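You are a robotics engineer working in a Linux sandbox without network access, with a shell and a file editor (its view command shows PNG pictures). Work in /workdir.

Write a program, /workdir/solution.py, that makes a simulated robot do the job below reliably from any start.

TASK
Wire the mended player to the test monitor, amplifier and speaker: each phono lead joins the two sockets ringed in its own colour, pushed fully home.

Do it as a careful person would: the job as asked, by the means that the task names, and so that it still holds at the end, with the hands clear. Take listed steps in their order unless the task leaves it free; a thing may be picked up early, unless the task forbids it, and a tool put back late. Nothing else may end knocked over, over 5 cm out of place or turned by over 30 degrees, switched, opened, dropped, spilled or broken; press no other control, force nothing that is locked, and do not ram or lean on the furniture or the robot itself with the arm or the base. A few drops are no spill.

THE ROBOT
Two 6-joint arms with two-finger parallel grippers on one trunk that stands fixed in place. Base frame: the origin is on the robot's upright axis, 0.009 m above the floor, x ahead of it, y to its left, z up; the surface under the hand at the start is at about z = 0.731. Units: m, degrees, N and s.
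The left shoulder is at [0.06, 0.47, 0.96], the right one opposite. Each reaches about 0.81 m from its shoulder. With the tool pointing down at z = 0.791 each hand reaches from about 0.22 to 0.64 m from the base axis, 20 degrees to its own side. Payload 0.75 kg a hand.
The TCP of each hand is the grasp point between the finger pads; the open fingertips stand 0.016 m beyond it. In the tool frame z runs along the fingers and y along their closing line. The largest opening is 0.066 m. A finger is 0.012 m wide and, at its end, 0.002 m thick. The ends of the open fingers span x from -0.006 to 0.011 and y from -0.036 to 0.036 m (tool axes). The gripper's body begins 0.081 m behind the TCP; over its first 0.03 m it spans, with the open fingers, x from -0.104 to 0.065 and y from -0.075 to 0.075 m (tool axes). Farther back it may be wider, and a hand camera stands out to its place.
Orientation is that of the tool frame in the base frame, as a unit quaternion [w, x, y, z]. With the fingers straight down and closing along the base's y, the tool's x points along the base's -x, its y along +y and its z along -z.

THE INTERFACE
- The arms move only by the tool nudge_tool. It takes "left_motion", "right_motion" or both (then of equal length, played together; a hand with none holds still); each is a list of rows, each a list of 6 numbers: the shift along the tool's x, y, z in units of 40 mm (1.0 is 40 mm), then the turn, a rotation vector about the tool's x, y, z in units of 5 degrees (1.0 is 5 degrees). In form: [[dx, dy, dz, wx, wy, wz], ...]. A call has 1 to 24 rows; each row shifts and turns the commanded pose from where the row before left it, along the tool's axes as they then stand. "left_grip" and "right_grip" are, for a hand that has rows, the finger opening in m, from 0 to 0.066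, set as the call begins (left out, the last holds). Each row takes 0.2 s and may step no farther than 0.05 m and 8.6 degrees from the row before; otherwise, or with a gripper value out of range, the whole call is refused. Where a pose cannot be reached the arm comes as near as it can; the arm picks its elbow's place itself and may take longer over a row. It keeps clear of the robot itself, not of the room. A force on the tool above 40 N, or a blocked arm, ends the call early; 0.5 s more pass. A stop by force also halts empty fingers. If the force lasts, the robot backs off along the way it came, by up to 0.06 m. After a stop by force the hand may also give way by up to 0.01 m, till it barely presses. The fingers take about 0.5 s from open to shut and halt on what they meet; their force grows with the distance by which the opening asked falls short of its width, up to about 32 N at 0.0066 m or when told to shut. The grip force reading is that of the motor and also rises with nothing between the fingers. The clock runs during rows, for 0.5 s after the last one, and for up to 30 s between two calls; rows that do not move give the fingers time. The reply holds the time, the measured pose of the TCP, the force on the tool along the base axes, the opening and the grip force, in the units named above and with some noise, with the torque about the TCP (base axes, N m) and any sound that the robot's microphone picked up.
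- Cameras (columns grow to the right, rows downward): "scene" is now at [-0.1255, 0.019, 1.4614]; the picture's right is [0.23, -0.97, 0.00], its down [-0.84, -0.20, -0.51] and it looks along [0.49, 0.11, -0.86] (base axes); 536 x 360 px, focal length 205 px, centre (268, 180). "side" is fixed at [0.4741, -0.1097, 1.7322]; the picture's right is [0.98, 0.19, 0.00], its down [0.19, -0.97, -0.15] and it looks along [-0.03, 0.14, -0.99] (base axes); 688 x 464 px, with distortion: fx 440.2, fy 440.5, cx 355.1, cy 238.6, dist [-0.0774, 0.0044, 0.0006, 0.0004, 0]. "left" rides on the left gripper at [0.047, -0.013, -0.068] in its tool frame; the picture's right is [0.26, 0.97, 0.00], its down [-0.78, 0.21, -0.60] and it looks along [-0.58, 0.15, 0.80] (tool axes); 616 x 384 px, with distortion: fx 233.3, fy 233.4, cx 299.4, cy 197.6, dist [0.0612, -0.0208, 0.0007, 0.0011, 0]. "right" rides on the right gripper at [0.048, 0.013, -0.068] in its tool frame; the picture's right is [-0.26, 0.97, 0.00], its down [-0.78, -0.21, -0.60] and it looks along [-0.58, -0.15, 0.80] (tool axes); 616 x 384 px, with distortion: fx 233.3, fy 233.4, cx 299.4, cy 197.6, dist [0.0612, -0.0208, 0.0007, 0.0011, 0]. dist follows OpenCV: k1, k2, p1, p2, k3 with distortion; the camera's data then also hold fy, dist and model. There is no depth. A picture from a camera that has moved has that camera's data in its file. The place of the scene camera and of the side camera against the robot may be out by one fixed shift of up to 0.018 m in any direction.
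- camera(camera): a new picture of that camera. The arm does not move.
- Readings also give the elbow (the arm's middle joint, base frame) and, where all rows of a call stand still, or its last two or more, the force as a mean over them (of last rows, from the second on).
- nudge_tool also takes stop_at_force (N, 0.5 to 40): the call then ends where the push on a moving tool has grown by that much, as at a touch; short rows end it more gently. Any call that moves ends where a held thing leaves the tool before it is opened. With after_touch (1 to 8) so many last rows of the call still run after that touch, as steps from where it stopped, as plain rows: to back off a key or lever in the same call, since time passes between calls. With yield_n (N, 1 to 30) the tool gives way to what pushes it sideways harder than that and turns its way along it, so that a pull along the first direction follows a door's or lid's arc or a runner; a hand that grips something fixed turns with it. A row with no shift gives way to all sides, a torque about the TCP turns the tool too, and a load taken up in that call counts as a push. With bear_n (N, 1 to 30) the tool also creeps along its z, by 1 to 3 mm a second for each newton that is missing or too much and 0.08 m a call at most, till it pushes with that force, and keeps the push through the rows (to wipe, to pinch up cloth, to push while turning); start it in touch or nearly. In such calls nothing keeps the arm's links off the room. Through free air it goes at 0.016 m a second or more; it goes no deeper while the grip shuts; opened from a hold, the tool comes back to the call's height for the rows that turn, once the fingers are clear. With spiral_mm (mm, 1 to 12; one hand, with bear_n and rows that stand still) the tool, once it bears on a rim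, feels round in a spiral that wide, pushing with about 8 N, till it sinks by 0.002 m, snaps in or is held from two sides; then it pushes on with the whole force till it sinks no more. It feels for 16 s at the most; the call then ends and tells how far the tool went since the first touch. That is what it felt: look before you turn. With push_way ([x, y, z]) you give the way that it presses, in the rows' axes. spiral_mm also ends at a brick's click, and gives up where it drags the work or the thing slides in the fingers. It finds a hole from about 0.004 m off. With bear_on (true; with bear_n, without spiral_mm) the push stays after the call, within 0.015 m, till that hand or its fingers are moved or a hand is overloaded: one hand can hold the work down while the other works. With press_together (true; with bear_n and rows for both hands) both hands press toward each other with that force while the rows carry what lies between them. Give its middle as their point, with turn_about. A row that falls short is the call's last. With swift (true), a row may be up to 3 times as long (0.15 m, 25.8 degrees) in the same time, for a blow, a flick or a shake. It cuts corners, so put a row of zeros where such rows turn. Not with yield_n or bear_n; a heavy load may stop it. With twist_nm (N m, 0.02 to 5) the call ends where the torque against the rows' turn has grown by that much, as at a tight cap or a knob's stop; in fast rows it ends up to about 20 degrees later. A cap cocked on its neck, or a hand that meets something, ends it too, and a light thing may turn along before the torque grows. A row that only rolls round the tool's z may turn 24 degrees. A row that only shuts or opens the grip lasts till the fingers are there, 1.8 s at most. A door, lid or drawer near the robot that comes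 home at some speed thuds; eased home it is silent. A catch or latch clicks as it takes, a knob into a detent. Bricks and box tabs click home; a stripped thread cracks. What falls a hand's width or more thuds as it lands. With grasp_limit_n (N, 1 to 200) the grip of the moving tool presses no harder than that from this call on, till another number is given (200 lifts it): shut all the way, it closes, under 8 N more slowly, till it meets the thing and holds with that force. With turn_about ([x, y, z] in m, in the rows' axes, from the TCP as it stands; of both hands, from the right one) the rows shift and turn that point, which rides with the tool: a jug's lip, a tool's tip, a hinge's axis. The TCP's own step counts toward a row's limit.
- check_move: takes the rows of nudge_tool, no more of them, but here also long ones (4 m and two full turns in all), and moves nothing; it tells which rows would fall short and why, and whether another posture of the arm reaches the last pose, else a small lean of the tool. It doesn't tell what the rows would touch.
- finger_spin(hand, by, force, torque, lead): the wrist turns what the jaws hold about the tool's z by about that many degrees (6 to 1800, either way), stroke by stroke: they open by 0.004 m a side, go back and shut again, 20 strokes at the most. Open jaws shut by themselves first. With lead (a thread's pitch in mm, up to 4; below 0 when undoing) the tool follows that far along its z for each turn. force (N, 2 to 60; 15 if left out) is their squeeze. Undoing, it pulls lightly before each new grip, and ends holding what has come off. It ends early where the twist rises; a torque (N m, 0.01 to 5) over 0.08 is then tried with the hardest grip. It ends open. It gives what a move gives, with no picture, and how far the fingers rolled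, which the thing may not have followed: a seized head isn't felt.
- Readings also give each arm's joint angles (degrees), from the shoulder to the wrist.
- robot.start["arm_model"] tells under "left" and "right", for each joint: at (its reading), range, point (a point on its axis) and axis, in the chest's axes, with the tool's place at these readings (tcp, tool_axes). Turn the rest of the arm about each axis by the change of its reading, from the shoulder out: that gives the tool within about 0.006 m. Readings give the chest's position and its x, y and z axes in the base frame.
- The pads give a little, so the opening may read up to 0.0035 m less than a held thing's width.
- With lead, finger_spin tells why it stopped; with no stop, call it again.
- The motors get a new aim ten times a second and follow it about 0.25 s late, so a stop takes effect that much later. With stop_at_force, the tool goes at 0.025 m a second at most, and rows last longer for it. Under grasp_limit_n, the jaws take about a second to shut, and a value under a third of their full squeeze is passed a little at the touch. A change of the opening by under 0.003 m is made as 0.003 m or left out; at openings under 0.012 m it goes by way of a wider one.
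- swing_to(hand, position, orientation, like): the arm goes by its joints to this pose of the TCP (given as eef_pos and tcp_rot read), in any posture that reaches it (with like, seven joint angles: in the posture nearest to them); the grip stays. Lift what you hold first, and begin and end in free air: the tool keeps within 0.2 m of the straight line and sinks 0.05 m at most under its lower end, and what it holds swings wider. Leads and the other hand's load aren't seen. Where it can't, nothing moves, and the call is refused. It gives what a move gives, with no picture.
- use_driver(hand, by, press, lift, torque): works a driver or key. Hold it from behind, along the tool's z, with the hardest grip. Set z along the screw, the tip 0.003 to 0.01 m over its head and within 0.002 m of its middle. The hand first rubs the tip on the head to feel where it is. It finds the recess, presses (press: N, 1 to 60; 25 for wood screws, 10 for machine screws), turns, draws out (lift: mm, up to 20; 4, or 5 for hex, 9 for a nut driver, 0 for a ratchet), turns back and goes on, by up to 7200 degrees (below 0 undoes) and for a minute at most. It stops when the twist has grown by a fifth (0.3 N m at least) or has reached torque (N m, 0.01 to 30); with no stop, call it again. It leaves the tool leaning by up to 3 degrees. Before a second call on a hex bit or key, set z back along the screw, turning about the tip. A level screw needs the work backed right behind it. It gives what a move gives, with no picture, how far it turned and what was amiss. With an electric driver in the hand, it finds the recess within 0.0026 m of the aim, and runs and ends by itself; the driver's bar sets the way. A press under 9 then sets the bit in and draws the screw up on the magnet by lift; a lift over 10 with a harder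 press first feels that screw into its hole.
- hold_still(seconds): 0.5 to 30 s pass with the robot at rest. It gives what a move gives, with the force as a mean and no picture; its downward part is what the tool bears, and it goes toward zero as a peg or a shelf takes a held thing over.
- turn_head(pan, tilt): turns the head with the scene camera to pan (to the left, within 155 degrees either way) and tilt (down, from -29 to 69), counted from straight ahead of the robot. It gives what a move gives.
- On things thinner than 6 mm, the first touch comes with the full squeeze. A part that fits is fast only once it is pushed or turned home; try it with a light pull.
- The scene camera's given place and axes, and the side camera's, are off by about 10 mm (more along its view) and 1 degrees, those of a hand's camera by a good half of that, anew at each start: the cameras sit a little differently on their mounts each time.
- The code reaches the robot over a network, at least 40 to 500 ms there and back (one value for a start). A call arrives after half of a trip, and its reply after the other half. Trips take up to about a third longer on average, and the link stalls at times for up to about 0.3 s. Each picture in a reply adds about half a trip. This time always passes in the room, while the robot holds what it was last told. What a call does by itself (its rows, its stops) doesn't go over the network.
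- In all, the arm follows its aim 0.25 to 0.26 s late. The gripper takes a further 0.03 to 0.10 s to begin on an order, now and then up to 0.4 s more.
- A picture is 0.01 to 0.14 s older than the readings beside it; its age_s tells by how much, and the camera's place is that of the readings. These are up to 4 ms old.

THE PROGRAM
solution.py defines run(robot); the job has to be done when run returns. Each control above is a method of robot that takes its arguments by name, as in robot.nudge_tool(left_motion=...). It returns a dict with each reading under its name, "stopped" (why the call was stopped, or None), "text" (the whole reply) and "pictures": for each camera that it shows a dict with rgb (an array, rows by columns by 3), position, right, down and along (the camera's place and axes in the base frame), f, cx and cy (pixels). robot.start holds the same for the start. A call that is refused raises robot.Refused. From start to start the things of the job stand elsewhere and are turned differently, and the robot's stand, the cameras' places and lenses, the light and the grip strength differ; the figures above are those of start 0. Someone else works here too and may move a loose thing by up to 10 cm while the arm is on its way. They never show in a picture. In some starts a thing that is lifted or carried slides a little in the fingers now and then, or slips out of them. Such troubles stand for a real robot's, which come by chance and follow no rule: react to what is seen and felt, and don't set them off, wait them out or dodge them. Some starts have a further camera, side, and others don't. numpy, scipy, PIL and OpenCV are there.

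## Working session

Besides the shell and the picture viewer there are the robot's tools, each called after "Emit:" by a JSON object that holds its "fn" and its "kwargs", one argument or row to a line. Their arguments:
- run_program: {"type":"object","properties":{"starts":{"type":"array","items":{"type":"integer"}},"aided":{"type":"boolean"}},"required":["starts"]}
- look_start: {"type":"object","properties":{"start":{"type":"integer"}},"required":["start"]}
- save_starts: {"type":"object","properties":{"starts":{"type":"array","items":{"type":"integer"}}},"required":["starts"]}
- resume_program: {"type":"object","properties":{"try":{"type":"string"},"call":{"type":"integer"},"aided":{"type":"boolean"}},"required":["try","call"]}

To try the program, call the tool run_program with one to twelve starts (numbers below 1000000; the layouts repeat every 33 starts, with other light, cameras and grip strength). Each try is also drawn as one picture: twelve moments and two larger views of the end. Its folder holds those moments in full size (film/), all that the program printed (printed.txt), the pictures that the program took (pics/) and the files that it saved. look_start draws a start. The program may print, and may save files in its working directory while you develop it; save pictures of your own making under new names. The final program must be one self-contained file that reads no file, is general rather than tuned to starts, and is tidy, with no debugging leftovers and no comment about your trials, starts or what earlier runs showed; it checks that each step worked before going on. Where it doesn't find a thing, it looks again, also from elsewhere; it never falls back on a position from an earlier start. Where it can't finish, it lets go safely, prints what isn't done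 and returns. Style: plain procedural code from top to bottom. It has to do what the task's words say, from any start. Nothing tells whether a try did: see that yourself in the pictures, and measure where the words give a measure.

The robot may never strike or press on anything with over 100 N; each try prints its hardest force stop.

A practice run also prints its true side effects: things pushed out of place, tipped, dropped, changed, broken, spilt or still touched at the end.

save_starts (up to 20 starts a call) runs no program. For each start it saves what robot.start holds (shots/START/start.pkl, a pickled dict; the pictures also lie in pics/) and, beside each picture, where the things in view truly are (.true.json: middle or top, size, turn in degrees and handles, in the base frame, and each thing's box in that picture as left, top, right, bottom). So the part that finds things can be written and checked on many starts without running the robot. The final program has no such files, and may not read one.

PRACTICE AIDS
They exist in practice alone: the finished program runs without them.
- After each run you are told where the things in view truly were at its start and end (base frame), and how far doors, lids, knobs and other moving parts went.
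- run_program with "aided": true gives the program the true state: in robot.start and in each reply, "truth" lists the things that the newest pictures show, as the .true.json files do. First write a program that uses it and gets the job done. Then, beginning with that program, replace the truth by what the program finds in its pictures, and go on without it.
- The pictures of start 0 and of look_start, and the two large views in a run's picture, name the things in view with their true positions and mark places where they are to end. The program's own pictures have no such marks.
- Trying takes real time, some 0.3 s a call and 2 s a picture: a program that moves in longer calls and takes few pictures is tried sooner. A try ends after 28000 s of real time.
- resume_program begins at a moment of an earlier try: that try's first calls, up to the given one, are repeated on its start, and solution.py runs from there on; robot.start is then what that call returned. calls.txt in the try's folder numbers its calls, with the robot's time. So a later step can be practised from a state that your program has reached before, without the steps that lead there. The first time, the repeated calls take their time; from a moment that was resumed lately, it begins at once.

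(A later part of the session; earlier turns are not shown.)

```bash
cd /workdir && cat dev/p3_plugs.py dev/p4_moves.py
```

```text
# --------------------------------------------------------------- the plugs

# A plug is given by the middle of its coloured barrel and the axis along which its pin points.
BARREL_RADIUS, BARREL_HALF, NECK_RADIUS, PIN_TIP = 0.0062, 0.012, 0.0043, 0.030


CH = 0.3
def finger_points(opening):
    """Corners of the two fingers in the tool frame."""
    corners = np.array([[-0.001, 0, 0.016], [0.009, 0, 0.016], [-0.001, 0.002, 0.016], [0.009, 0.002, 0.016],
                        [-0.013, 0.004, -0.015], [0.016, 0, -0.015], [0.016, 0.016, -0.015],
                        [-0.025, 0.006, -0.05], [-0.025, 0.025, -0.05], [0.028, 0.002, -0.05], [0.028, 0.03, -0.05]])
    return (corners + [0, opening / 2, 0]) * np.array([[[1, 1, 1]], [[1, -1, 1]]])


def visible(view):
    """1 where the hand's own fingers hide nothing. The far one can't hide a plug that they hold."""
    if "visible" not in view:
        mount = ARM[view["hand"]]["mount"]
        mask = np.zeros(view["rgb"].shape[:2], np.uint8)
        mask[3:-3, 3:-3] = 1
        for finger, side in zip(pixels(view, mount, finger_points(view["opening"])), (1, -1)):
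            if view["opening"] > 0.016 or side * mount[0][1] > 0.004:
                cv2.fillConvexPoly(mask, cv2.convexHull(np.int32(finger.round())), 0)
        view["visible"] = mask
    return view["visible"]


def colour_image(view, colour):
    """The strength of a colour, whether in light or shade."""
    if colour not in view:
        view[colour] = strength(view["rgb"], colour) / (cv2.GaussianBlur(view["rgb"], (0, 0), 0.7).max(2) + 0.2)
    return view[colour]


def barrel_outline(eye, centre, axis):
    """Points round the barrel's colour as seen from the eye, and the outline's direction there."""
    ahead = (eye - centre) @ axis
    outward = eye - centre - ahead * axis
    frame = np.array([unit(outward), np.cross(axis, unit(outward)), axis])
    limb = np.arccos(min(BARREL_RADIUS / length(outward), 0.9))
    points, ways = [], []
    for end in (1, -1):
        for run in np.linspace(-0.8, 0.8, 9):
            points.append([BARREL_RADIUS * np.cos(limb), end * BARREL_RADIUS * np.sin(limb), run * BARREL_HALF])
            ways.append([0, 0, -end])
        radius = NECK_RADIUS if end * ahead > BARREL_HALF else BARREL_RADIUS
        for angle in limb * np.linspace(-0.7, 0.7, 7):
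            points.append([radius * np.cos(angle), radius * np.sin(angle), end * (BARREL_HALF - CH * (radius - NECK_RADIUS))])
            ways.append([-end * np.sin(angle), end * np.cos(angle), 0])
    return centre + points @ frame, ways @ frame


def fit_plug(shots, colour, centre, axis, spread, reaches=(0.003, 0.002, 0.001)):
    """Fit a barrel to its edges in (view, camera) pairs. Gives centre, axis and the share that fits.

    The spread tells how far it may shift ahead, to the left and up, and swing to the left and up."""
    frame = plug_frame(axis)

    def plug(x):
        return centre + x[:3] @ frame, unit(np.r_[1, x[3:]] @ frame)

    def misfit(x):
        return np.concatenate([
            ((pixels(view, camera, barrel_outline(camera[0], *plug(x))[0]) - found) * normals).sum(1)[usable]
            for (view, camera), (found, normals, usable) in zip(shots, edges)] + [0.5 * x / spread])

    x = np.zeros(5)
    for reach in reaches:
        edges, in_sight = [], 0
        for view, camera in shots:
            points, ways = barrel_outline(camera[0], *plug(x))
            outline = pixels(view, camera, points)
            normals = unit(pixels(view, camera, points + 1e-4 * ways) - outline)[:, ::-1] * [1, -1]
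            clear = sample(visible(view), outline + np.multiply.outer([0, 2], normals)).min(0) > 0
            found, steepness = find_edges(colour_image(view, colour).clip(-0.1, 0.3), outline, normals,
                                          max(round(reach * view["lens"][0, 0] / length(centre - camera[0])), 3))
            edges.append((find_edges(view["rgb"], found, normals, 2)[0], normals, clear & (steepness > 0.05)))
            in_sight += max(clear.sum(), 20)
        x = least_squares(misfit, x, loss="soft_l1", f_scale=0.5, x_scale="jac", max_nfev=8).x
    return *plug(x), np.sum(abs(misfit(x)[:-5]) < 0.9) / in_sight


def plug_frame(axis):
    """Rows: ahead, left and up for a plug with this axis."""
    left = unit(np.cross(UP, axis))
    return np.array([axis, left, np.cross(axis, left)])


def gap_to_devices(points):
    """Level distance from the devices, which count as reaching back without end."""
    gaps = []
    for (x, y, yaw), width in zip(BENCH["devices"], DEVICE_WIDTH):
        local = (points - [x, y, 0]) @ about("z", yaw)
        gaps.append(np.hypot(np.maximum(-local[..., 0], 0), np.maximum(abs(local[..., 1]) - width / 2 - 0.02, 0)))
    return np.min(gaps, 0)


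def mat_grid(height):
    """Points 2 mm apart over the free part of the bench, at this height above it."""
    x, y = np.mgrid[0.1:0.66:0.002, -0.6:0.6:0.002]
    return np.stack([x, y, 0 * x + BENCH["table"] + height], -1)


def find_plugs(view, colours):
    """The plugs of these colours that lie on the bench in this picture."""
    camera, grid = camera_pose(view), mat_grid(BARREL_RADIUS)
    spots = pixels(view, camera, grid)
    in_sight = sample(visible(view), spots) * (gap_to_devices(grid) > 0.004) * (unit(grid - camera[0])[..., 2] < -0.4)
    brightness = np.minimum(view["rgb"].max(2), 1)
    frames = np.array([plug_frame(direction(heading)) for heading in np.radians(np.arange(0, 360, 6))])
    probes = np.array([[0.007, 0, 0], [-0.007, 0, 0], [0, 0.01, 0], [0, -0.01, 0], [-0.016, 0, 0.002], [-0.019, 0, 0.002]])
    plugs = []
    for colour in colours:
        image = colour_image(view, colour)
        thick = cv2.GaussianBlur(cv2.erode(sample(image, spots) * in_sight, np.ones((3, 3))).clip(0, 0.4), (0, 0), 2.5)
        for spot in grid[(thick > 0.05) & (thick == cv2.dilate(thick, np.ones((7, 7))))]:
            probed = pixels(view, camera, spot + probes @ frames)
            scores = sample(image, probed[:, :4]).clip(0, 0.3) @ [1, 1, -1, -1] - sample(brightness, probed[:, 4:]).sum(1)
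            centre, axis, share = fit_plug([(view, camera)], colour, spot, frames[scores.argmax(), 0],
                                           np.array([0.01, 0.01, 0.0002, 0.5, 0.005]))
            probed = pixels(view, camera, centre + probes @ plug_frame(axis))[None]
            dark = sample(brightness, probed)[0]
            red, green, _ = sample(view["rgb"], probed)[0, 2:4].T
            if (share > 0.6 and dark[4:].sum() < 0.75 * dark[:2].sum() and any(green > 1.1 * red)
                    and sample(visible(view), probed[:, [0, 1, 4]]).all()):
                plugs.append(dict(colour=colour, centre=centre, axis=axis, share=share, range=length(centre - camera[0])))
    return plugs


# ------------------------------------------------------- moving among things

# Corners of the gripper's body in the tool frame: bracket, finger rail, camera and motor.
GRIPPER = np.array([[x, y * side, z] for side in (-1, 0, 1) for x, y, z in (
    (-0.062, 0.022, -0.081), (-0.100, 0.022, -0.096), (-0.111, 0.022, -0.117), (-0.075, 0.022, -0.140),
    (-0.022, 0.075, -0.070), (0.028, 0.075, -0.070), (-0.022, 0.075, -0.100), (0.028, 0.075, -0.100),
    (-0.035, 0.040, -0.070), (0.035, 0.040, -0.070), (-0.035, 0.040, -0.100), (0.035, 0.040, -0.100),
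    (0.047, 0.022, -0.060), (0.066, 0.022, -0.076), (0.060, 0.022, -0.095),
    (-0.030, 0.030, -0.140), (0.030, 0.030, -0.140), (-0.035, 0.035, -0.180), (0.035, 0.035, -0.180))])
PLATE = (np.array([-0.1, 0, 0.7]), 0.0, np.array([0.29, 0.8, 0.133]))


def gap(points):
    """Distance from the devices, the plugs already in them and the robot's own plate."""
    boxes = [PLATE] + [([x, y, BENCH["table"]] + 0.1 * direction(yaw), yaw, [0.1, width / 2, height])
                       for (x, y, yaw), width, height in zip(BENCH["devices"], DEVICE_WIDTH, DEVICE_HEIGHT)]
    for socket in BENCH["filled"]:
        place, yaw = socket_pose(socket)
        boxes.append((place - 0.025 * direction(yaw), yaw, [0.025, 0.006, 0.006]))
    beyond = np.array([abs((points - middle) @ about("z", yaw)) - half for middle, yaw, half in boxes])
    return np.min(length(np.maximum(beyond, 0)) + np.minimum(beyond.max(-1), 0), 0)


def socket_pose(socket):
    return socket_places(BENCH["devices"], BENCH["height"])[socket], BENCH["devices"][SOCKET_DEVICE[socket], 2]


def clearance(hand, joints, opening):
    """How far the arm stays from everything; the fingers alone may reach down to the mat."""
    elbow, wrist, tcp, axes = chain(hand, joints)
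    points = tcp[..., None, :] + np.vstack([GRIPPER, *finger_points(opening)]) @ np.swapaxes(axes, -1, -2)
    above = points[..., 2] - BENCH["table"] + 0.02 * (np.arange(points.shape[-2]) >= len(GRIPPER))
    forearm = gap(np.linspace(wrist, elbow, 8, axis=-2)) - 0.04
    return np.minimum(np.minimum(gap(points), above).min(-1), forearm.min(-1))


def moved(hand, joints, tcp, axes):
    """The joint angles near these that put the tool at this pose."""
    for _ in range(8):
        now_tcp, now_axes = forward(hand, joints)
        step = joint_step(hand, joints, tcp - now_tcp, to_rotvec(axes @ now_axes.T))
        joints = np.clip(joints + step / max(1, 4 * abs(step).max()), JOINT_MIN, JOINT_MAX)
    return joints


def glide(hand, start, goal):
    """Joint angles that take the TCP along a straight line while the wrist turns evenly."""
    ends = forward(hand, np.array([start, goal]))[0]
    count = 2 + int(max(length(ends[1] - ends[0]) / 0.025, abs(goal - start).max() / 0.12))
    path, line = np.linspace(start, goal, count), np.linspace(*ends, count)
    for _ in range(5):
        tcp = forward(hand, path[:, None] + 1e-5 * np.eye(4, 6) * [1, 1, 1, 0, 0, 0])[0]
        slopes = (tcp[:, :3] - tcp[:, 3:]) / 1e-5
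        path[:, :3] += np.linalg.solve(slopes @ np.swapaxes(slopes, 1, 2) + 0.002 * np.eye(3),
                                       slopes @ (line - tcp[:, 3])[..., None])[..., 0]
        path = np.clip(path, np.minimum(JOINT_MIN, start), np.maximum(JOINT_MAX, start))
    return path


def route(hand, start, goal, opening):
    """A path between two postures, no higher and no farther back than it needs to be."""
    wanted = min(0.03, *clearance(hand, np.array([start, goal]), opening)) - 0.003
    tried = []
    for rise, back in ((0, 0), (0.04, 0), (0.04, 0.04), (0.08, 0), (0.08, 0.07), (0.14, 0), (0.14, 0.1), (0.22, 0.06)):
        stops = [start, goal]
        if rise:
            for joints in (start, goal):
                tcp, axes = forward(hand, joints)
                via = [max(tcp[0] - back, min(tcp[0], 0.28)), tcp[1], max(tcp[2], BENCH["table"] + 0.05 + rise)]
                stops.insert(-1, moved(hand, joints, np.array(via), axes))
        path = np.vstack([glide(hand, a, b) for a, b in zip(stops, stops[1:])])
        tried.append((clearance(hand, path, opening).min(), path))
        if tried[-1][0] >= wanted:
            break
    if len(tried) > 1: DEBUG("route", hand, len(tried), round(wanted, 3), round(max(t[0] for t in tried), 3), np.degrees(goal).round())
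    return max(tried, key=lambda entry: entry[0])[1]


def travel(robot, hand, goal, grip=None):
    arm = ARM[hand]
    path = route(hand, true_joints(hand), goal, max(arm["opening"], grip or 0))
    return drive(robot, hand, path[1:] - arm["errors"][:6], grip, pause=7)


def best_posture(hand, poses, opening, margin=0.02):
    """Of the first pose that is free and within reach, the posture nearest to the present one."""
    for tcp, axes in poses:
        free = [q for q in postures(hand, np.array(tcp), axes) if clearance(hand, q, opening) > margin]
        if free:
            return min(free, key=lambda q: length(q - true_joints(hand)))
    return None


def step_to(robot, hand, tcp, axes, gain=1.0, stride=0.006):
    """A short straight move by what the tool is still off this pose."""
    joints = true_joints(hand)
    (now_tcp, now_axes), (model_tcp, model_axes) = tool_pose(hand), forward(hand, joints)
    change = moved(hand, joints, model_tcp + tcp - now_tcp, axes @ now_axes.T @ model_axes) - joints
    count = 1 + int(length(tcp - now_tcp) / stride)
    return drive(robot, hand, ARM[hand]["aim"] + gain * np.outer(np.arange(1, count + 1) / count, change), pause=2)


def settle(robot, hand, tcp, axes, tolerance, rounds=6):
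    """Creep up to a pose till the TCP is within the tolerance."""
    for _ in range(rounds):
        off = length(tcp - tool_pose(hand)[0])
        if off < tolerance:
            return True
        step_to(robot, hand, tcp, axes, max(0.5, 1 - 0.001 / off))
    return False
```

```bash
cd /workdir && cat dev/e4.py dev/e5.py dev/debug.py dev/load.py dev/show.py dev/pushes.py
```

```text
def park(robot, hand):
    travel(robot, hand, best_posture(hand, [([0.29, 0.40 * SIDE[hand], 1.02], tool_axes(0, 15))], 0.066, 0), 0.066)

def survey(robot):
    for hand in HANDS:
        take_reading(hand, robot.start)
        restart_command(hand)
        arm, picture = ARM[hand], robot.start["pictures"][hand]
        mount = (picture["position"] - arm["tcp"]) @ arm["axes"], arm["axes"].T @ picture_axes(picture)
        arm.update(given_mount=mount, mount=mount, errors=np.zeros(12))
    BENCH.update(devices=np.c_[np.full(4, 0.42), DEVICE_PLACE, np.zeros(4)], height=0.78, table=0.74, filled=set())
    views = []
    def look(hand, poses):
        q = best_posture(hand, poses, 0.066)
        if q is None: return DEBUG('no pose', poses[0][0])
        travel(robot, hand, q, 0.066)
        views.append(take_picture(robot, hand))
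    for hand in HANDS:
        s = SIDE[hand]
        for y, heading, lean in ((0.16, -60, 10), (0.13, 0, 38), (0.30, 0, 36)):
            look(hand, [([0.30, y * s, 0.94], tool_axes(np.radians(heading * s), lean))])
        fit_mount(hand, [v for v in views if v['hand'] == hand])
    rings = [r for v in views for r in find_rings(v)]
    guess_bench(rings); calibrate(rings, 0.08); calibrate(rings, 0.04)
    n = len(views)
    for hand, sockets in (("left", (0, 1, 2)), ("right", (7, 6, 5))):
        s = SIDE[hand]
        for socket, heading, lean, back, up in ((sockets[0], 0, 45, 0.10, 0.07), (sockets[1], 0, 35, 0.08, 0.07), (sockets[2], -45, 30, 0.13, 0.09)):
            place, yaw = socket_pose(socket); h = yaw + np.radians(heading * s)
            look(hand, [(place - (back + more) * direction(h) + (up + more) * UP, tool_axes(h, lean)) for more in (0, 0.02, 0.04)])
        x = (BENCH['devices'][1, 0] + 0.2) / 2
        for y in (0.12, 0.26):
            look(hand, [([x, y * s, z], tool_axes(-np.pi / 2 * s, 0)) for z in (0.89, 0.92, 0.95)])
        park(robot, hand)
        fit_mount(hand, [v for v in views if v['hand'] == hand])
    rings += [r for v in views[n:] for r in find_rings(v)]
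    calibrate(rings, 0.04)
    for h in HANDS: DEBUG(h, ARM[h]['errors'] * np.repeat([57.3, 57.3, 1000, 57.3], 3), (ARM[h]['mount'][0] - ARM[h]['given_mount'][0]) * 1000)
    plugs = []
    for p in sorted((p for v in views for p in find_plugs(v, ("yellow", "white", "red", "blue"))), key=lambda p: p['range']):
        if all(length(p['centre'] - o['centre']) > 0.012 for o in plugs): plugs.append(p); DEBUG(p['colour'], p['centre'] * 1000, heading_of(p['axis']) * 57.3, p['share'], p['range'])
    return plugs

def heading_of(a): return np.arctan2(a[1], a[0])
GRIP = np.array([0.004, 0, 0.0135])
def truth(col): return [(t['centre'], t['yaw'], t['tilt']) for t in TRUTH['all'] or [] if t['name'] == col + ' phono plug']

def near(col):
    t = tool_pose(HAND[0])[0]
    return min(truth(col), key=lambda p: length(p[0] - t), default=None)
HAND = [0]
def push(robot, hand, tcp, axes, way, col):
    arm = ARM[hand]
    slopes = jacobian(hand, true_joints(hand))[:3]
    per_newton = way @ slopes / STIFFNESS
    give = way @ slopes @ per_newton
    last = None; lag = 0; stride = 0.0015
    for k in range(50):
        now, now_axes = tool_pose(hand)
        depth = (now - tcp) @ way; aside = now - tcp - depth * way
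        ahead = joint_step(hand, true_joints(hand), way, np.zeros(3))
        if last is None: arm['preload'] = STICTION * np.clip(2 * ahead, -1, 1)
        short = 0 if last is None or depth < -0.001 else max(stride - (depth - last), -lag)
        lag += short; last = depth
        if k % 3 == 0 and depth > 0: take_picture(robot, hand)
        DEBUG(' push %.1f' % (depth * 1000), aside[1:] * 1000, arm['force'], '%.1f' % (lag / give), near(col) if k % 3 == 0 and depth > 0 else ''); KEEP('push', hand=hand, depth=depth, aside=aside, way=way, est=lag / give)
        if -arm['force'] @ way > 31: break
        if not drive(robot, hand, [arm['aim'] + (stride - short) * ahead + short / give * per_newton + joint_step(hand, true_joints(hand), -0.4 * aside, np.zeros(3))], pause=1, lead=0): return
    take_picture(robot, hand); DEBUG(near(col))
    drive(robot, hand, np.linspace(arm['aim'], arm['joints'] - arm['preload'], 4), pause=2, lead=0)

def do(robot, hand, plug, socket, lean):
    col = plug['colour']; arm = ARM[hand]; HAND[0] = hand
    DEBUG('=====', col, socket, lean)
    def grasp():
        axes = tool_axes(heading_of(plug['axis']), lean)
        return plug['centre'] - axes @ GRIP, axes
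    tcp, axes = grasp()
    q = best_posture(hand, [(tcp, axes)], 0.028, 0.004)
    if q is None: return DEBUG('cannot', col)
    travel(robot, hand, moved(hand, q, tcp + 0.045 * UP, axes), 0.028)
    for up in (0.018, 0, None):
        v = take_picture(robot, hand)
        if up: plug.update(min(find_plugs(v, [col]) + [dict(plug, far=1)], key=lambda p: length(p['centre'] - plug['centre']) + 0.03 * p.get('far', 0)))
        c, a, sh = fit_plug([(v, camera_pose(v))], col, plug['centre'], plug['axis'], np.array([.01, .01, .001, .3, .02]), (0.005, 0.003, 0.002, 0.001))
        DEBUG('fit', (c - plug['centre']) * 1000, (c[2] - BENCH['table']) * 1000, (a - plug['axis']) * 57, sh); plug.update(centre=c, axis=a)
        if up is not None: tcp, axes = grasp(); settle(robot, hand, tcp + up * UP, axes, 0.0015 + up / 10)
    drive(robot, hand, [], 0.0, 2); DEBUG('shut', arm['opening'] * 1000, arm['force'])
    t, A = tool_pose(hand); held = (plug['centre'] - t) @ A * [1, 0, 1], unit(plug['axis'] @ A * [1, 0, 1])
    step_to(robot, hand, tcp + 0.045 * UP, axes, stride=0.012)
    def measure(held):
        v = take_picture(robot, hand); cam = camera_pose(v); A = cam[1] @ arm['mount'][1].T; t = cam[0] - A @ arm['mount'][0]
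        c, a, sh = fit_plug([(v, cam)], col, t + A @ held[0], A @ held[1], np.array([.001, .0005, .001, .01, .05]))
        new = (c - t) @ A, a @ A
        DEBUG('held', new[0] * 1000, (new[0] - held[0]) * 1000, (new[1] - held[1]) * 57, sh)
        return new, v
    held, v = measure(held)
    place, yaw = socket_pose(socket); n = direction(yaw); left = np.cross(UP, n)
    def pose(gap, dz=0, dy=0):
        A = tool_axes(yaw, lean); a = A @ held[1]; A = from_rotvec(np.cross(a, n)) @ A
        return place - (gap + PIN_TIP) * n + dz * UP + dy * left - A @ held[0], A
    q = best_posture(hand, [pose(0.02, 0.045, 0.012 * SIDE[hand])], 0.013, 0.002)
    if q is None: return DEBUG('cannot 2', col)
    travel(robot, hand, q); DEBUG(np.degrees(q))
    for g, dz, dy in ((0.012, 0.035, -0.012 * SIDE[hand]), (0.009, 0, 0)):
        _, v = measure(held)
        for ring in find_rings(v):
            if ring['colour'] == col and length(ring_position(ring) - place) < 0.03:
                cam = camera_pose(v)
                r = least_squares(lambda x: np.r_[ring_misfit(*cam, ring['rays'], place + x[:3], yaw + x[3]), x[3] / 0.01], np.zeros(4), x_scale='jac')
                DEBUG('ring', r.x * [1000, 1000, 1000, 57.3], np.std(r.fun)); place = place + r.x[:3]
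        settle(robot, hand, *pose(g, dz, dy), 0.0012 + dz / 5)
    measure(held)
    push(robot, hand, *pose(0), n, col)
    take_picture(robot, hand); DEBUG('eased', near(col), arm['force'])
    drive(robot, hand, [], 0.03, 2); take_picture(robot, hand); DEBUG('open', near(col))
    t, A = tool_pose(hand); step_to(robot, hand, t + 0.05 * UP - 0.005 * n, A, stride=0.012); drive(robot, hand, [], 0.066, 2); take_picture(robot, hand); DEBUG('end', near(col), [(t['centre'], t['yaw']) for t in TRUTH['all'] if DEVICE_NAMES[SOCKET_DEVICE[socket]] in t['name']])
    BENCH['filled'].add(socket)

def run(robot):
    plugs = survey(robot)
    for hand, col, jobs in (('left', 'yellow', ((1, 28), (0, 43))), ('right', 'blue', ((6, 35), (7, 43)))):
        for p, (socket, lean) in zip(sorted((p for p in plugs if p['colour'] == col), key=lambda p: -p['centre'][0]), jobs):
            do(robot, hand, p, socket, lean)
        park(robot, hand)


# ---- dev-only logging
import pickle as _pk, traceback as _tb
np.set_printoptions(precision=1, suppress=True, linewidth=200)
LOG = []; TRUTH = {}; NCALL = [0]
def DEBUG(*a): print('[%d]' % NCALL[0], *[round(float(x), 3) if isinstance(x, (float, np.floating)) else x for x in a])
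def KEEP(kind, **k):
    import copy
    LOG.append(dict(kind=kind, call=NCALL[0], arm=copy.deepcopy(ARM), bench=copy.deepcopy({a: b for a, b in BENCH.items() if a not in ('rings',)}), truth=TRUTH.get('all'), **k))
class _R:
    def __init__(s, r): s._r = r; s.start = r.start; s.Refused = r.Refused
    def __getattr__(s, n):
        f = getattr(s._r, n)
        def g(**k):
            r = f(**k); NCALL[0] += 1
            if n == 'camera':
                TRUTH['all'] = r.get('truth'); TRUTH['raw'] = r['pictures'][k['camera']]['rgb']
            else:
                extra = [l for l in r['text'].split('\n') if l and not l.startswith(('left_', 'right_', 'chest', 'head', 't:', 'left joints allow', 'right joints allow', 'stops so far'))]
                if r.get('stopped') or extra: DEBUG('  !!', r.get('stopped'), extra)
            return r
        return g
_tp = take_picture
def take_picture(robot, hand):
    v = _tp(robot, hand); v['id'] = NCALL[0]
    KEEP('view', view={k: x for k, x in v.items() if k != 'rgb'}, scale=float(v['rgb'].mean() / TRUTH['raw'].mean()))
    return v
_run = run
def run(robot):
    try: _run(_R(robot))
    except Exception: print(_tb.format_exc())
    KEEP('end'); _pk.dump(LOG, open('log.pkl', 'wb')); print(' ' * 3000)
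# exec(open('dev/load.py').read()); E=load('007_start0') -> {call id: entry}; v=use(E[id]) restores ARM/BENCH and gives the view
import pickle,glob,os,sys,time
for _f in sorted(glob.glob('/workdir/dev/p[0-9]*.py')):exec(open(_f).read())
exec(open('/workdir/tmp/plot.py').read())
np.set_printoptions(precision=2,suppress=True,linewidth=200)
DEBUG=KEEP=lambda *a,**k:0
def load(d):
    d=glob.glob('/workdir/runs/'+d.replace(':','_start'))[0];L=pickle.load(open(d+'/log.pkl','rb'))
    F=sorted([f for f in glob.glob(d+'/pics/*.png') if '/000_' not in f and f.endswith(('left.png','right.png'))],key=lambda f:int(os.path.basename(f).split('_')[0]))
    V=[e for e in L if e['kind']=='view']
    for e,f in zip(V,F):e['file']=f
    load.all=L
    return {e['call']:e for e in V}
def use(e,state=None):
    st=state or e
    for h in HANDS:ARM[h].clear();ARM[h].update(st['arm'][h])
    BENCH.clear();BENCH.update(st['bench'])
    raw=cv2.imread(e['file']);return dict(e['view'],rgb=np.float32(raw[:,:,::-1]*e['scale']),raw=raw)
def crop(v,c=None,size=160,zoom=2,marks=(),text=''):
    c=np.round(pixels(v,ARM[v['hand']]['mount'],np.array([0.004,0,0.0135])) if c is None else c)
    im=cv2.resize(cv2.getRectSubPix(v['raw'],(size+1,size+1),tuple(map(float,c))),None,fx=zoom,fy=zoom,interpolation=cv2.INTER_CUBIC)
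    for k,m in enumerate(marks):
        for q in np.reshape(m,(-1,2)):cv2.circle(im,tuple(np.round(((q-c+size/2+.5)*zoom-.5)*16).astype(int)),16,[(255,0,255),(255,255,0),(0,255,0)][k%3],-1,16,4)
    im=np.ascontiguousarray(im[::-1,::-1]);cv2.putText(im,f"{v.get('id','')} {text}",(3,12),0,0.42,(255,255,0),1);return im
# show.py RUN:START cols size|0 zoom ids...  -> tmp/a.png (upright crops round the grip; size 0 = whole picture); a-b gives a range
exec(open('/workdir/dev/load.py').read())
if os.path.exists('tmp/a.png'):os.remove('tmp/a.png')
E=load(sys.argv[1]);size=int(sys.argv[3]);zoom=float(sys.argv[4]);L=[]
for a in sys.argv[5:]:
    if ':' in a:E=load(a);continue
    lo,hi=map(int,(a.split('-')*2)[:2])
    for i in [i for i in E if lo<=i<=hi] or [min(E,key=lambda i:abs(i-lo))]:
        v=use(E[i])
        if size:L.append(crop(v,None,size,zoom))
        else:
            im=cv2.resize(v['raw'][::-1,::-1][100:],None,fx=zoom,fy=zoom,interpolation=cv2.INTER_AREA);cv2.putText(im,f"{i} {v['hand']}",(3,12),0,0.45,(255,255,0),1);L.append(im)
grid(L,int(sys.argv[2]),'tmp/a.png')
# pushes.py RUN:START... -> tmp/a.png: force (blue), estimate (red), aside y (green), z (orange) x4 against depth in mm
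exec(open('/workdir/dev/load.py').read())
P=[]
for d in sys.argv[1:]:
    load(d);G=[];last=-99
    for e in load.all:
        if e['kind']=='push':
            if e['call']-last>6:G.append([])
            G[-1].append(e);last=e['call']
    for g in G:
        x=np.array([e['depth']*1000 for e in g]);A=np.array([e['aside'] for e in g])*4000
        P.append(panel([(x,[-e['arm'][e['hand']]['force']@e['way'] for e in g]),(x,[e['est'] for e in g]),(x,A[:,1]),(x,A[:,2])],f"{d} {g[0]['call']}",330,230,(-10,30),(-15,35)))
grid(P,4,'tmp/a.png')
```

```bash
cd /workdir && cat tmp/ov.py && python3 tmp/ov.py | head -60; cat tmp/plot.py; nproc; python3 --version
```

```text
import json,pickle,numpy as np,cv2
ims=[];ims2=[]
for i in range(33):
    s=pickle.load(open(f'shots/{i}/start.pkl','rb'))
    T={}
    for c in ['scene','side','left','right']:
        try:d=json.load(open(f'shots/{i}/pics/000_{c}.true.json'))
        except: continue
        for t in d['things']: T[(t['name'],tuple(t['centre']))]=t
    print('==',i,list(s['pictures']),s['left_eef_pos'],s['right_eef_pos'],s['chest position'],s['head pan, tilt'], {k:(v['rgb'].shape[:2],v['f']) for k,v in s['pictures'].items()})
    print('   ',' | '.join(f"{t['name'].split()[1][:4]} {t['centre']} {t['size']} {t['yaw']}" for t in T.values() if 'phono' not in t['name']))
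    print('   ',' | '.join(f"{t['name'][:1]} {t['centre'][:2]} {t['yaw']}" for t in T.values() if 'plug' in t['name']))
    ims.append(cv2.resize(s['pictures']['scene']['rgb'],(536,360)))
    ims2.append(cv2.resize(s['pictures']['side']['rgb'],(536,360)))
for n,I in (('scene',ims),('side',ims2)):
  for k in range(3):
    L=I[k*12:k*12+12]
    while len(L)<12:L.append(L[0]*0)
    cv2.imwrite(f'tmp/{n}{k}.png',np.vstack([np.hstack(L[j*3:j*3+3]) for j in range(4)])[:,:,::-1])
== 0 ['scene', 'right', 'left', 'side'] [0.3647, 0.2052, 1.045] [0.3185, -0.1536, 1.0314] [-0.0, -0.0, 0.9598] [13.1, 59.7] {'scene': ((360, 536), 205.1), 'right': ((384, 616), 233.3), 'left': ((384, 616), 233.3), 'side': ((464, 688), 440.2)}
    moni [0.606, 0.33, 0.828] [0.17, 0.188, 0.193] -86.0 | play [0.62, 0.09, 0.766] [0.26, 0.18, 0.069] -90.0 | ampl [0.622, -0.165, 0.775] [0.22, 0.18, 0.087] -90.0 | spea [0.606, -0.384, 0.833] [0.13, 0.183, 0.203] -102.0
    y [0.289, 0.137] -25.0 | y [0.329, 0.12] -28.0 | w [0.454, 0.067] 170.0 | w [0.497, 0.058] -13.0 | r [0.431, -0.095] -27.0 | r [0.471, -0.113] 159.0 | b [0.334, -0.017] 156.0 | b [0.374, -0.035] 156.0
== 1 ['scene', 'right', 'left', 'side'] [0.33, 0.1268, 1.0265] [0.3727, -0.1871, 0.9912] [0.0, -0.0, 0.9601] [5.9, 45.2] {'scene': ((360, 536), 241.6), 'right': ((384, 616), 233.3), 'left': ((384, 616), 233.3), 'side': ((464, 688), 574.2)}
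    spea [0.615, -0.364, 0.834] [0.13, 0.183, 0.203] -91.0 | ampl [0.63, -0.158, 0.776] [0.22, 0.18, 0.087] -83.0 | moni [0.57, 0.323, 0.829] [0.17, 0.188, 0.193] -83.0 | play [0.6, 0.095, 0.767] [0.26, 0.18, 0.069] -83.0
    y [0.312, 0.016] -169.0 | y [0.355, 0.024] 9.0 | w [0.386, 0.093] -172.0 | w [0.416, 0.125] -141.0 | r [0.343, -0.053] -3.0 | r [0.387, -0.054] -179.0 | b [0.3, -0.134] -178.0 | b [0.344, -0.133] -178.0
== 2 ['scene', 'right', 'left', 'side'] [0.3326, 0.1187, 0.9765] [0.3196, -0.151, 1.0385] [-0.0001, 0.0, 0.9599] [-8.9, 56.0] {'scene': ((360, 536), 272.9), 'right': ((384, 616), 233.3), 'left': ((384, 616), 233.3), 'side': ((464, 688), 530.9)}
    play [0.584, 0.067, 0.773] [0.26, 0.18, 0.069] -92.0 | moni [0.588, 0.297, 0.835] [0.17, 0.188, 0.193] -92.0 | ampl [0.575, -0.188, 0.782] [0.22, 0.18, 0.087] -92.0 | spea [0.567, -0.377, 0.84] [0.13, 0.183, 0.203] -92.0
    y [0.301, 0.14] 14.0 | y [0.344, 0.151] 11.0 | w [0.407, 0.133] 166.0 | w [0.45, 0.122] 166.0 | r [0.321, 0.031] -22.0 | r [0.362, 0.015] 161.0 | b [0.253, -0.172] -159.0 | b [0.294, -0.156] -159.0
== 3 ['scene', 'right', 'left', 'side'] [0.2954, 0.1958, 1.1019] [0.2805, -0.0667, 1.0531] [-0.0001, 0.0, 0.9599] [9.4, 60.1] {'scene': ((360, 536), 243.3), 'right': ((384, 616), 233.3), 'left': ((384, 616), 233.3), 'side': ((464, 688), 428.4)}
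    moni [0.544, 0.352, 0.831] [0.17, 0.188, 0.193] -85.0 | ampl [0.587, -0.132, 0.778] [0.22, 0.18, 0.087] -85.0 | play [0.567, 0.123, 0.769] [0.26, 0.18, 0.069] -85.0
    y [0.264, 0.133] 157.0 | y [0.305, 0.119] 153.0 | w [0.378, 0.089] -165.0 | w [0.42, 0.104] -165.0 | r [0.364, -0.064] -1.0 | r [0.408, -0.065] -180.0 | b [0.287, -0.166] -157.0 | b [0.328, -0.156] -174.0
== 4 ['scene', 'right', 'left', 'side'] [0.3379, 0.1033, 0.9815] [0.3325, -0.1148, 0.982] [-0.0, -0.0, 0.9599] [-10.2, 48.0] {'scene': ((360, 536), 202.7), 'right': ((384, 616), 233.3), 'left': ((384, 616), 233.3), 'side': ((464, 688), 452.1)}
    play [0.6, 0.063, 0.779] [0.26, 0.18, 0.069] -92.0 | ampl [0.591, -0.192, 0.788] [0.22, 0.18, 0.087] -92.0 | moni [0.604, 0.293, 0.841] [0.17, 0.188, 0.193] -92.0 | spea [0.568, -0.386, 0.846] [0.13, 0.183, 0.203] -90.0
    y [0.316, 0.168] -2.0 | y [0.36, 0.167] -5.0 | w [0.429, 0.121] 146.0 | w [0.465, 0.096] -35.0 | r [0.418, -0.018] 11.0 | r [0.461, -0.009] 10.0 | b [0.277, -0.164] -158.0 | b [0.318, -0.148] -158.0
== 5 ['scene', 'right', 'left', 'side'] [0.2676, 0.1126, 1.0738] [0.3715, -0.1897, 1.018] [-0.0, 0.0001, 0.9598] [-4.4, 53.8] {'scene': ((360, 536), 239.7), 'right': ((384, 616), 233.3), 'left': ((384, 616), 233.3), 'side': ((464, 688), 568.2)}
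    ampl [0.669, -0.16, 0.78] [0.22, 0.18, 0.087] -84.0 | spea [0.679, -0.357, 0.838] [0.13, 0.183, 0.203] -83.0
    y [0.305, 0.032] 12.0 | y [0.348, 0.041] 9.0 | w [0.461, -0.032] -146.0 | w [0.497, -0.008] 29.0 | r [0.484, -0.185] 3.0 | r [0.528, -0.181] -171.0 | b [0.258, -0.019] 152.0 | b [0.296, -0.04] 150.0
== 6 ['scene', 'right', 'left', 'side'] [0.2849, 0.0504, 1.0558] [0.4113, -0.3632, 1.0505] [0.0, -0.0, 0.9601] [5.6, 56.5] {'scene': ((360, 536), 235.4), 'right': ((384, 616), 233.3), 'left': ((384, 616), 233.3), 'side': ((464, 688), 467.8)}
    spea [0.556, -0.478, 0.839] [0.13, 0.183, 0.203] -95.0 | ampl [0.573, -0.288, 0.781] [0.22, 0.18, 0.087] -95.0 | moni [0.591, 0.21, 0.834] [0.17, 0.188, 0.193] -91.0 | play [0.594, -0.034, 0.772] [0.26, 0.18, 0.069] -95.0
    y [0.288, 0.07] 3.0 | y [0.332, 0.073] 0.0 | w [0.371, -0.11] 150.0 | w [0.409, -0.133] 148.0 | r [0.359, -0.233] -12.0 | r [0.402, -0.241] 174.0 | b [0.21, -0.083] 173.0 | b [0.254, -0.088] 173.0
== 7 ['scene', 'right', 'left', 'side'] [0.3497, 0.0452, 0.971] [0.3785, -0.3159, 1.0564] [0.0, -0.0, 0.9601] [-10.5, 43.8] {'scene': ((360, 536), 271.9), 'right': ((384, 616), 233.3), 'left': ((384, 616), 233.3), 'side': ((464, 688), 595.0)}
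    spea [0.562, -0.469, 0.836] [0.13, 0.183, 0.203] -97.0 | play [0.606, -0.019, 0.769] [0.26, 0.18, 0.069] -94.0 | moni [0.62, 0.211, 0.831] [0.17, 0.188, 0.193] -94.0 | ampl [0.587, -0.273, 0.778] [0.22, 0.18, 0.087] -94.0
    y [0.329, 0.169] -42.0 | y [0.362, 0.14] -46.0 | w [0.437, 0.067] 142.0 | w [0.471, 0.039] 147.0 | r [0.36, -0.128] 171.0 | r [0.404, -0.134] 170.0 | b [0.326, -0.239] 173.0 | b [0.37, -0.245] 176.0
== 8 ['scene', 'right', 'left', 'side'] [0.3325, 0.1209, 1.0176] [0.2603, -0.1262, 1.0733] [-0.0, 0.0001, 0.9601] [-1.2, 59.3] {'scene': ((360, 536), 206.4), 'right': ((384, 616), 233.3), 'left': ((384, 616), 233.3), 'side': ((464, 688), 526.5)}
    play [0.659, 0.08, 0.77] [0.26, 0.18, 0.069] -91.0 | moni [0.635, 0.317, 0.832] [0.17, 0.188, 0.193] -87.0
    y [0.34, 0.053] -37.0 | y [0.376, 0.028] -44.0 | w [0.447, 0.048] 161.0 | w [0.488, 0.033] -20.0 | r [0.432, -0.018] 152.0 | r [0.471, -0.039] -29.0 | b [0.338, -0.144] -133.0 | b [0.393, -0.143] 11.0
== 9 ['scene', 'right', 'left', 'side'] [0.3054, 0.1789, 1.0641] [0.3326, -0.1187, 1.0488] [0.0, 0.0, 0.9598] [-2.1, 57.0] {'scene': ((360, 536), 245.6), 'right': ((384, 616), 233.3), 'left': ((384, 616), 233.3), 'side': ((464, 688), 593.3)}
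    moni [0.488, 0.368, 0.833] [0.17, 0.188, 0.193] -79.0 | ampl [0.561, -0.129, 0.78] [0.22, 0.18, 0.087] -84.0 | play [0.535, 0.125, 0.771] [0.26, 0.18, 0.069] -84.0 | spea [0.571, -0.321, 0.838] [0.13, 0.183, 0.203] -83.0
    y [0.364, 0.01] 43.0 | y [0.396, 0.04] 43.0 | w [0.298, 0.084] -159.0 | w [0.34, 0.098] 19.0 | r [0.368, -0.114] 9.0 | r [0.411, -0.105] -165.0 | b [0.194, -0.064] -152.0 | b [0.233, -0.044] -152.0
== 10 ['scene', 'right', 'left', 'side'] [0.3314, 0.1223, 1.0124] [0.263, -0.1199, 1.0769] [0.0001, -0.0, 0.9602] [3.4, 44.1] {'scene': ((360, 536), 245.6), 'right': ((384, 616), 233.3), 'left': ((384, 616), 233.3), 'side': ((464, 688), 595.0)}
    moni [0.608, 0.306, 0.83] [0.17, 0.188, 0.193] -86.0 | play [0.635, 0.067, 0.768] [0.26, 0.18, 0.069] -91.0
    y [0.345, 0.194] -1.0 | y [0.389, 0.194] -4.0 | w [0.423, 0.113] 174.0 | w [0.466, 0.108] -11.0 | r [0.425, -0.105] 8.0 | r [0.468, -0.098] -166.0 | b [0.329, -0.1] 180.0 | b [0.373, -0.101] 180.0
== 11 ['scene', 'right', 'left', 'side'] [0.3433, 0.0816, 1.0041] [0.3048, -0.18, 1.0813] [0.0003, -0.0, 0.96] [-3.3, 41.5] {'scene': ((360, 536), 222.5), 'right': ((384, 616), 233.3), 'left': ((384, 616), 233.3), 'side': ((464, 688), 473.7)}
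    play [0.595, 0.052, 0.767] [0.26, 0.18, 0.069] -85.0 | moni [0.572, 0.281, 0.829] [0.17, 0.188, 0.193] -85.0 | ampl [0.615, -0.202, 0.776] [0.22, 0.18, 0.087] -85.0
    y [0.431, -0.046] -20.0 | y [0.473, -0.06] -20.0 | w [0.4, 0.114] -175.0 | w [0.443, 0.117] 0.0 | r [0.42, -0.156] -22.0 | r [0.462, -0.17] 167.0 | b [0.337, -0.119] -143.0 | b [0.373, -0.094] -145.0
== 12 ['scene', 'right', 'left', 'side'] [0.3357, 0.1111, 1.0014] [0.367, -0.198, 1.0139] [-0.0, -0.0001, 0.96] [3.6, 46.9] {'scene': ((360, 536), 226.5), 'right': ((384, 616), 233.3), 'left': ((384, 616), 233.3), 'side': ((464, 688), 555.0)}
    moni [0.551, 0.242, 0.84] [0.17, 0.188, 0.193] -90.0 | ampl [0.582, -0.25, 0.787] [0.22, 0.18, 0.087] -89.0 | play [0.578, 0.005, 0.778] [0.26, 0.18, 0.069] -89.0 | spea [0.571, -0.451, 0.845] [0.13, 0.183, 0.203] -94.0
    y [0.316, -0.074] -34.0 | y [0.353, -0.099] -37.0 | w [0.369, 0.072] 151.0 | w [0.407, 0.05] -30.0 | r [0.408, -0.089] -9.0 | r [0.452, -0.097] -16.0 | b [0.353, -0.224] -175.0 | b [0.398, -0.217] 0.0
== 13 ['scene', 'right', 'left', 'side'] [0.3403, 0.094, 0.9761] [0.3092, -0.1713, 1.0851] [0.0002, 0.0002, 0.9601] [-5.1, 41.9] {'scene': ((360, 536), 226.7), 'right': ((384, 616), 233.3), 'left': ((384, 616), 233.3), 'side': ((464, 688), 595.0)}
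    play [0.604, 0.062, 0.773] [0.26, 0.18, 0.069] -86.0 | moni [0.583, 0.291, 0.835] [0.17, 0.188, 0.193] -86.0 | ampl [0.623, -0.192, 0.782] [0.22, 0.18, 0.087] -86.0
    y [0.322, 0.015] 4.0 | y [0.366, 0.019] 1.0 | w [0.44, 0.101] -169.0 | w [0.483, 0.108] 6.0 | r [0.43, -0.166] 27.0 | r [0.471, -0.146] 23.0 | b [0.326, -0.199] -141.0 | b [0.362, -0.174] -143.0
== 14 ['scene', 'right', 'left', 'side'] [0.2641, 0.1203, 1.0765] [0.4003, -0.2435, 1.0213] [-0.0001, -0.0002, 0.9602] [-5.2, 54.2] {'scene': ((360, 536), 228.4), 'right': ((384, 616), 233.3), 'left': ((384, 616), 233.3), 'side': ((464, 688), 429.9)}
    spea [0.534, -0.413, 0.835] [0.13, 0.183, 0.203] -94.0 | ampl [0.566, -0.223, 0.777] [0.22, 0.18, 0.087] -95.0 | play [0.589, 0.031, 0.768] [0.26, 0.18, 0.069] -95.0 | moni [0.585, 0.263, 0.83] [0.17, 0.188, 0.193] -95.0
    y [0.284, 0.06] -36.0 | y [0.32, 0.034] -39.0 | w [0.41, -0.013] 167.0 | w [0.452, -0.023] 167.0 | r [0.363, -0.14] -168.0 | r [0.406, -0.132] -158.0 | b [0.332, -0.23] 177.0 | b [0.376, -0.233] 177.0
== 15 ['scene', 'right', 'left', 'side'] [0.3703, 0.1937, 1.0102] [0.2632, -0.1201, 1.0762] [0.0, -0.0002, 0.96] [-5.3, 63.5] {'scene': ((360, 536), 235.1), 'right': ((384, 616), 233.3), 'left': ((384, 616), 233.3), 'side': ((464, 688), 583.2)}
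    moni [0.528, 0.338, 0.831] [0.17, 0.188, 0.193] -87.0 | play [0.544, 0.109, 0.769] [0.26, 0.18, 0.069] -87.0 | ampl [0.558, -0.146, 0.778] [0.22, 0.18, 0.087] -87.0 | spea [0.567, -0.336, 0.836] [0.13, 0.183, 0.203] -87.0
    y [0.369, 0.012] 19.0 | y [0.41, 0.028] -116.0 | w [0.301, 0.079] -147.0 | w [0.339, 0.102] 26.0 | r [0.397, -0.067] 11.0 | r [0.443, -0.079] 21.0 | b [0.253, -0.09] -151.0 | b [0.291, -0.069] -152.0
== 16 ['scene', 'right', 'left', 'side'] [0.3733, 0.1868, 1.0141] [0.3313, -0.1211, 0.9849] [-0.0, -0.0001, 0.9601] [-2.0, 53.8] {'scene': ((360, 536), 263.3), 'right': ((384, 616), 233.3), 'left': ((384, 616), 233.3), 'side': ((464, 688), 471.2)}
    moni [0.591, 0.336, 0.844] [0.17, 0.188, 0.193] -86.0 | play [0.611, 0.107, 0.781] [0.26, 0.18, 0.069] -86.0 | ampl [0.63, -0.147, 0.79] [0.22, 0.18, 0.087] -86.0 | spea [0.642, -0.337, 0.848] [0.13, 0.183, 0.203] -86.0
    y [0.287, 0.065] -1.0 | y [0.331, 0.065] -4.0 | w [0.446, 0.136] 174.0 | w [0.49, 0.131] 174.0 | r [0.412, -0.047] 14.0 | r [0.454, -0.035] -161.0 | b [0.281, -0.052] -152.0 | b [0.32, -0.032] -152.0
== 17 ['scene', 'right', 'left', 'side'] [0.32, 0.1514, 1.0598] [0.3614, -0.2086, 1.0407] [0.0, 0.0, 0.96] [-8.1, 48.8] {'scene': ((360, 536), 255.0), 'right': ((384, 616), 233.3), 'left': ((384, 616), 233.3), 'side': ((464, 688), 595.0)}
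    ampl [0.66, -0.188, 0.791] [0.22, 0.18, 0.087] -86.0 | spea [0.67, -0.378, 0.849] [0.13, 0.183, 0.203] -86.0 | moni [0.625, 0.295, 0.844] [0.17, 0.188, 0.193] -86.0 | play [0.643, 0.066, 0.782] [0.26, 0.18, 0.069] -86.0
    y [0.369, 0.151] 89.0 | y [0.409, 0.17] 11.0 | w [0.437, 0.003] -149.0 | w [0.475, 0.024] 23.0 | r [0.495, -0.221] 22.0 | r [0.535, -0.203] -154.0 | b [0.331, -0.059] 153.0 | b [0.37, -0.079] 153.0
== 18 ['scene', 'right', 'left', 'side'] [0.3298, 0.1259, 0.9838] [0.3774, -0.176, 0.9838] [0.0002, 0.0001, 0.96] [1.2, 43.9] {'scene': ((360, 536), 224.9), 'right': ((384, 616), 233.3), 'left': ((384, 616), 233.3), 'side': ((464, 688), 473.1)}
    ampl [0.668, -0.154, 0.789] [0.22, 0.18, 0.087] -84.0 | play [0.641, 0.1, 0.78] [0.26, 0.18, 0.069] -84.0 | moni [0.612, 0.328, 0.842] [0.17, 0.188, 0.193] -84.0 | spea [0.686, -0.343, 0.847] [0.13, 0.183, 0.203] -84.0
    y [0.332, 0.06] -20.0 | y [0.371, 0.045] -2.0 | w [0.456, -0.031] -159.0 | w [0.497, -0.016] -159.0 | r [0.463, -0.133] 0.0 | r [0.507, -0.131] -174.0 | b [0.303, -0.1] 162.0 | b [0.345, -0.114] 162.0
== 19 ['scene', 'right', 'left', 'side'] [0.305, 0.1788, 1.0712] [0.3361, -0.1067, 1.03] [0.0, -0.0001, 0.96] [13.4, 42.0] {'scene': ((360, 536), 205.3), 'right': ((384, 616), 233.3), 'left': ((384, 616), 233.3), 'side': ((464, 688), 553.3)}
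    ampl [0.636, -0.14, 0.774] [0.22, 0.18, 0.087] -85.0 | moni [0.592, 0.343, 0.827] [0.17, 0.188, 0.193] -85.0 | spea [0.634, -0.347, 0.832] [0.13, 0.183, 0.203] -92.0 | play [0.615, 0.114, 0.765] [0.26, 0.18, 0.069] -85.0
    y [0.335, 0.098] 19.0 | y [0.376, 0.113] 16.0 | w [0.448, 0.097] -178.0 | w [0.492, 0.098] -3.0 | r [0.447, -0.089] 8.0 | r [0.491, -0.081] -167.0 | b [0.374, -0.024] -162.0 | b [0.416, -0.01] -162.0
import cv2,numpy as np
COL=[(200,0,0),(0,0,220),(0,150,0),(0,140,255),(160,0,160),(120,120,0),(0,0,0),(128,128,128)]
def panel(series,title='',w=260,h=200,xl=None,yl=None,line=True):
    im=np.full((h,w,3),255,np.uint8)
    X=np.concatenate([s[0] for s in series]);Y=np.concatenate([s[1] for s in series])
    xl=xl or (np.nanmin(X),np.nanmax(X)+1e-9);yl=yl or (np.nanmin(Y),np.nanmax(Y)+1e-9)
    f=lambda x,y:(int(8+(x-xl[0])/(xl[1]-xl[0])*(w-16)),int(h-14-(y-yl[0])/(yl[1]-yl[0])*(h-30)))
    cv2.line(im,f(xl[0],0),f(xl[1],0),(200,200,200));cv2.line(im,f(0,yl[0]),f(0,yl[1]),(200,200,200))
    for k,(x,y) in enumerate(series):
        P=[f(a,b) for a,b in zip(x,y) if np.isfinite(b)]
        for i,p in enumerate(P):
            cv2.circle(im,p,2,COL[k%8],-1)
            if i and line:cv2.line(im,P[i-1],p,COL[k%8],1,16)
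    cv2.putText(im,f'{title} y[{yl[0]:.3g},{yl[1]:.3g}]',(2,11),0,0.38,(0,0,0));cv2.putText(im,f'x[{xl[0]:.3g},{xl[1]:.3g}]',(2,h-3),0,0.38,(0,0,0))
    cv2.rectangle(im,(0,0),(w-1,h-1),(0,0,0));return im
def grid(P,cols,out):
    P=list(P)
    while len(P)%cols:P.append(P[0]*0)
    cv2.imwrite(out,np.vstack([np.hstack(P[i:i+cols]) for i in range(0,len(P),cols)]))
2
Python 3.13.15
```

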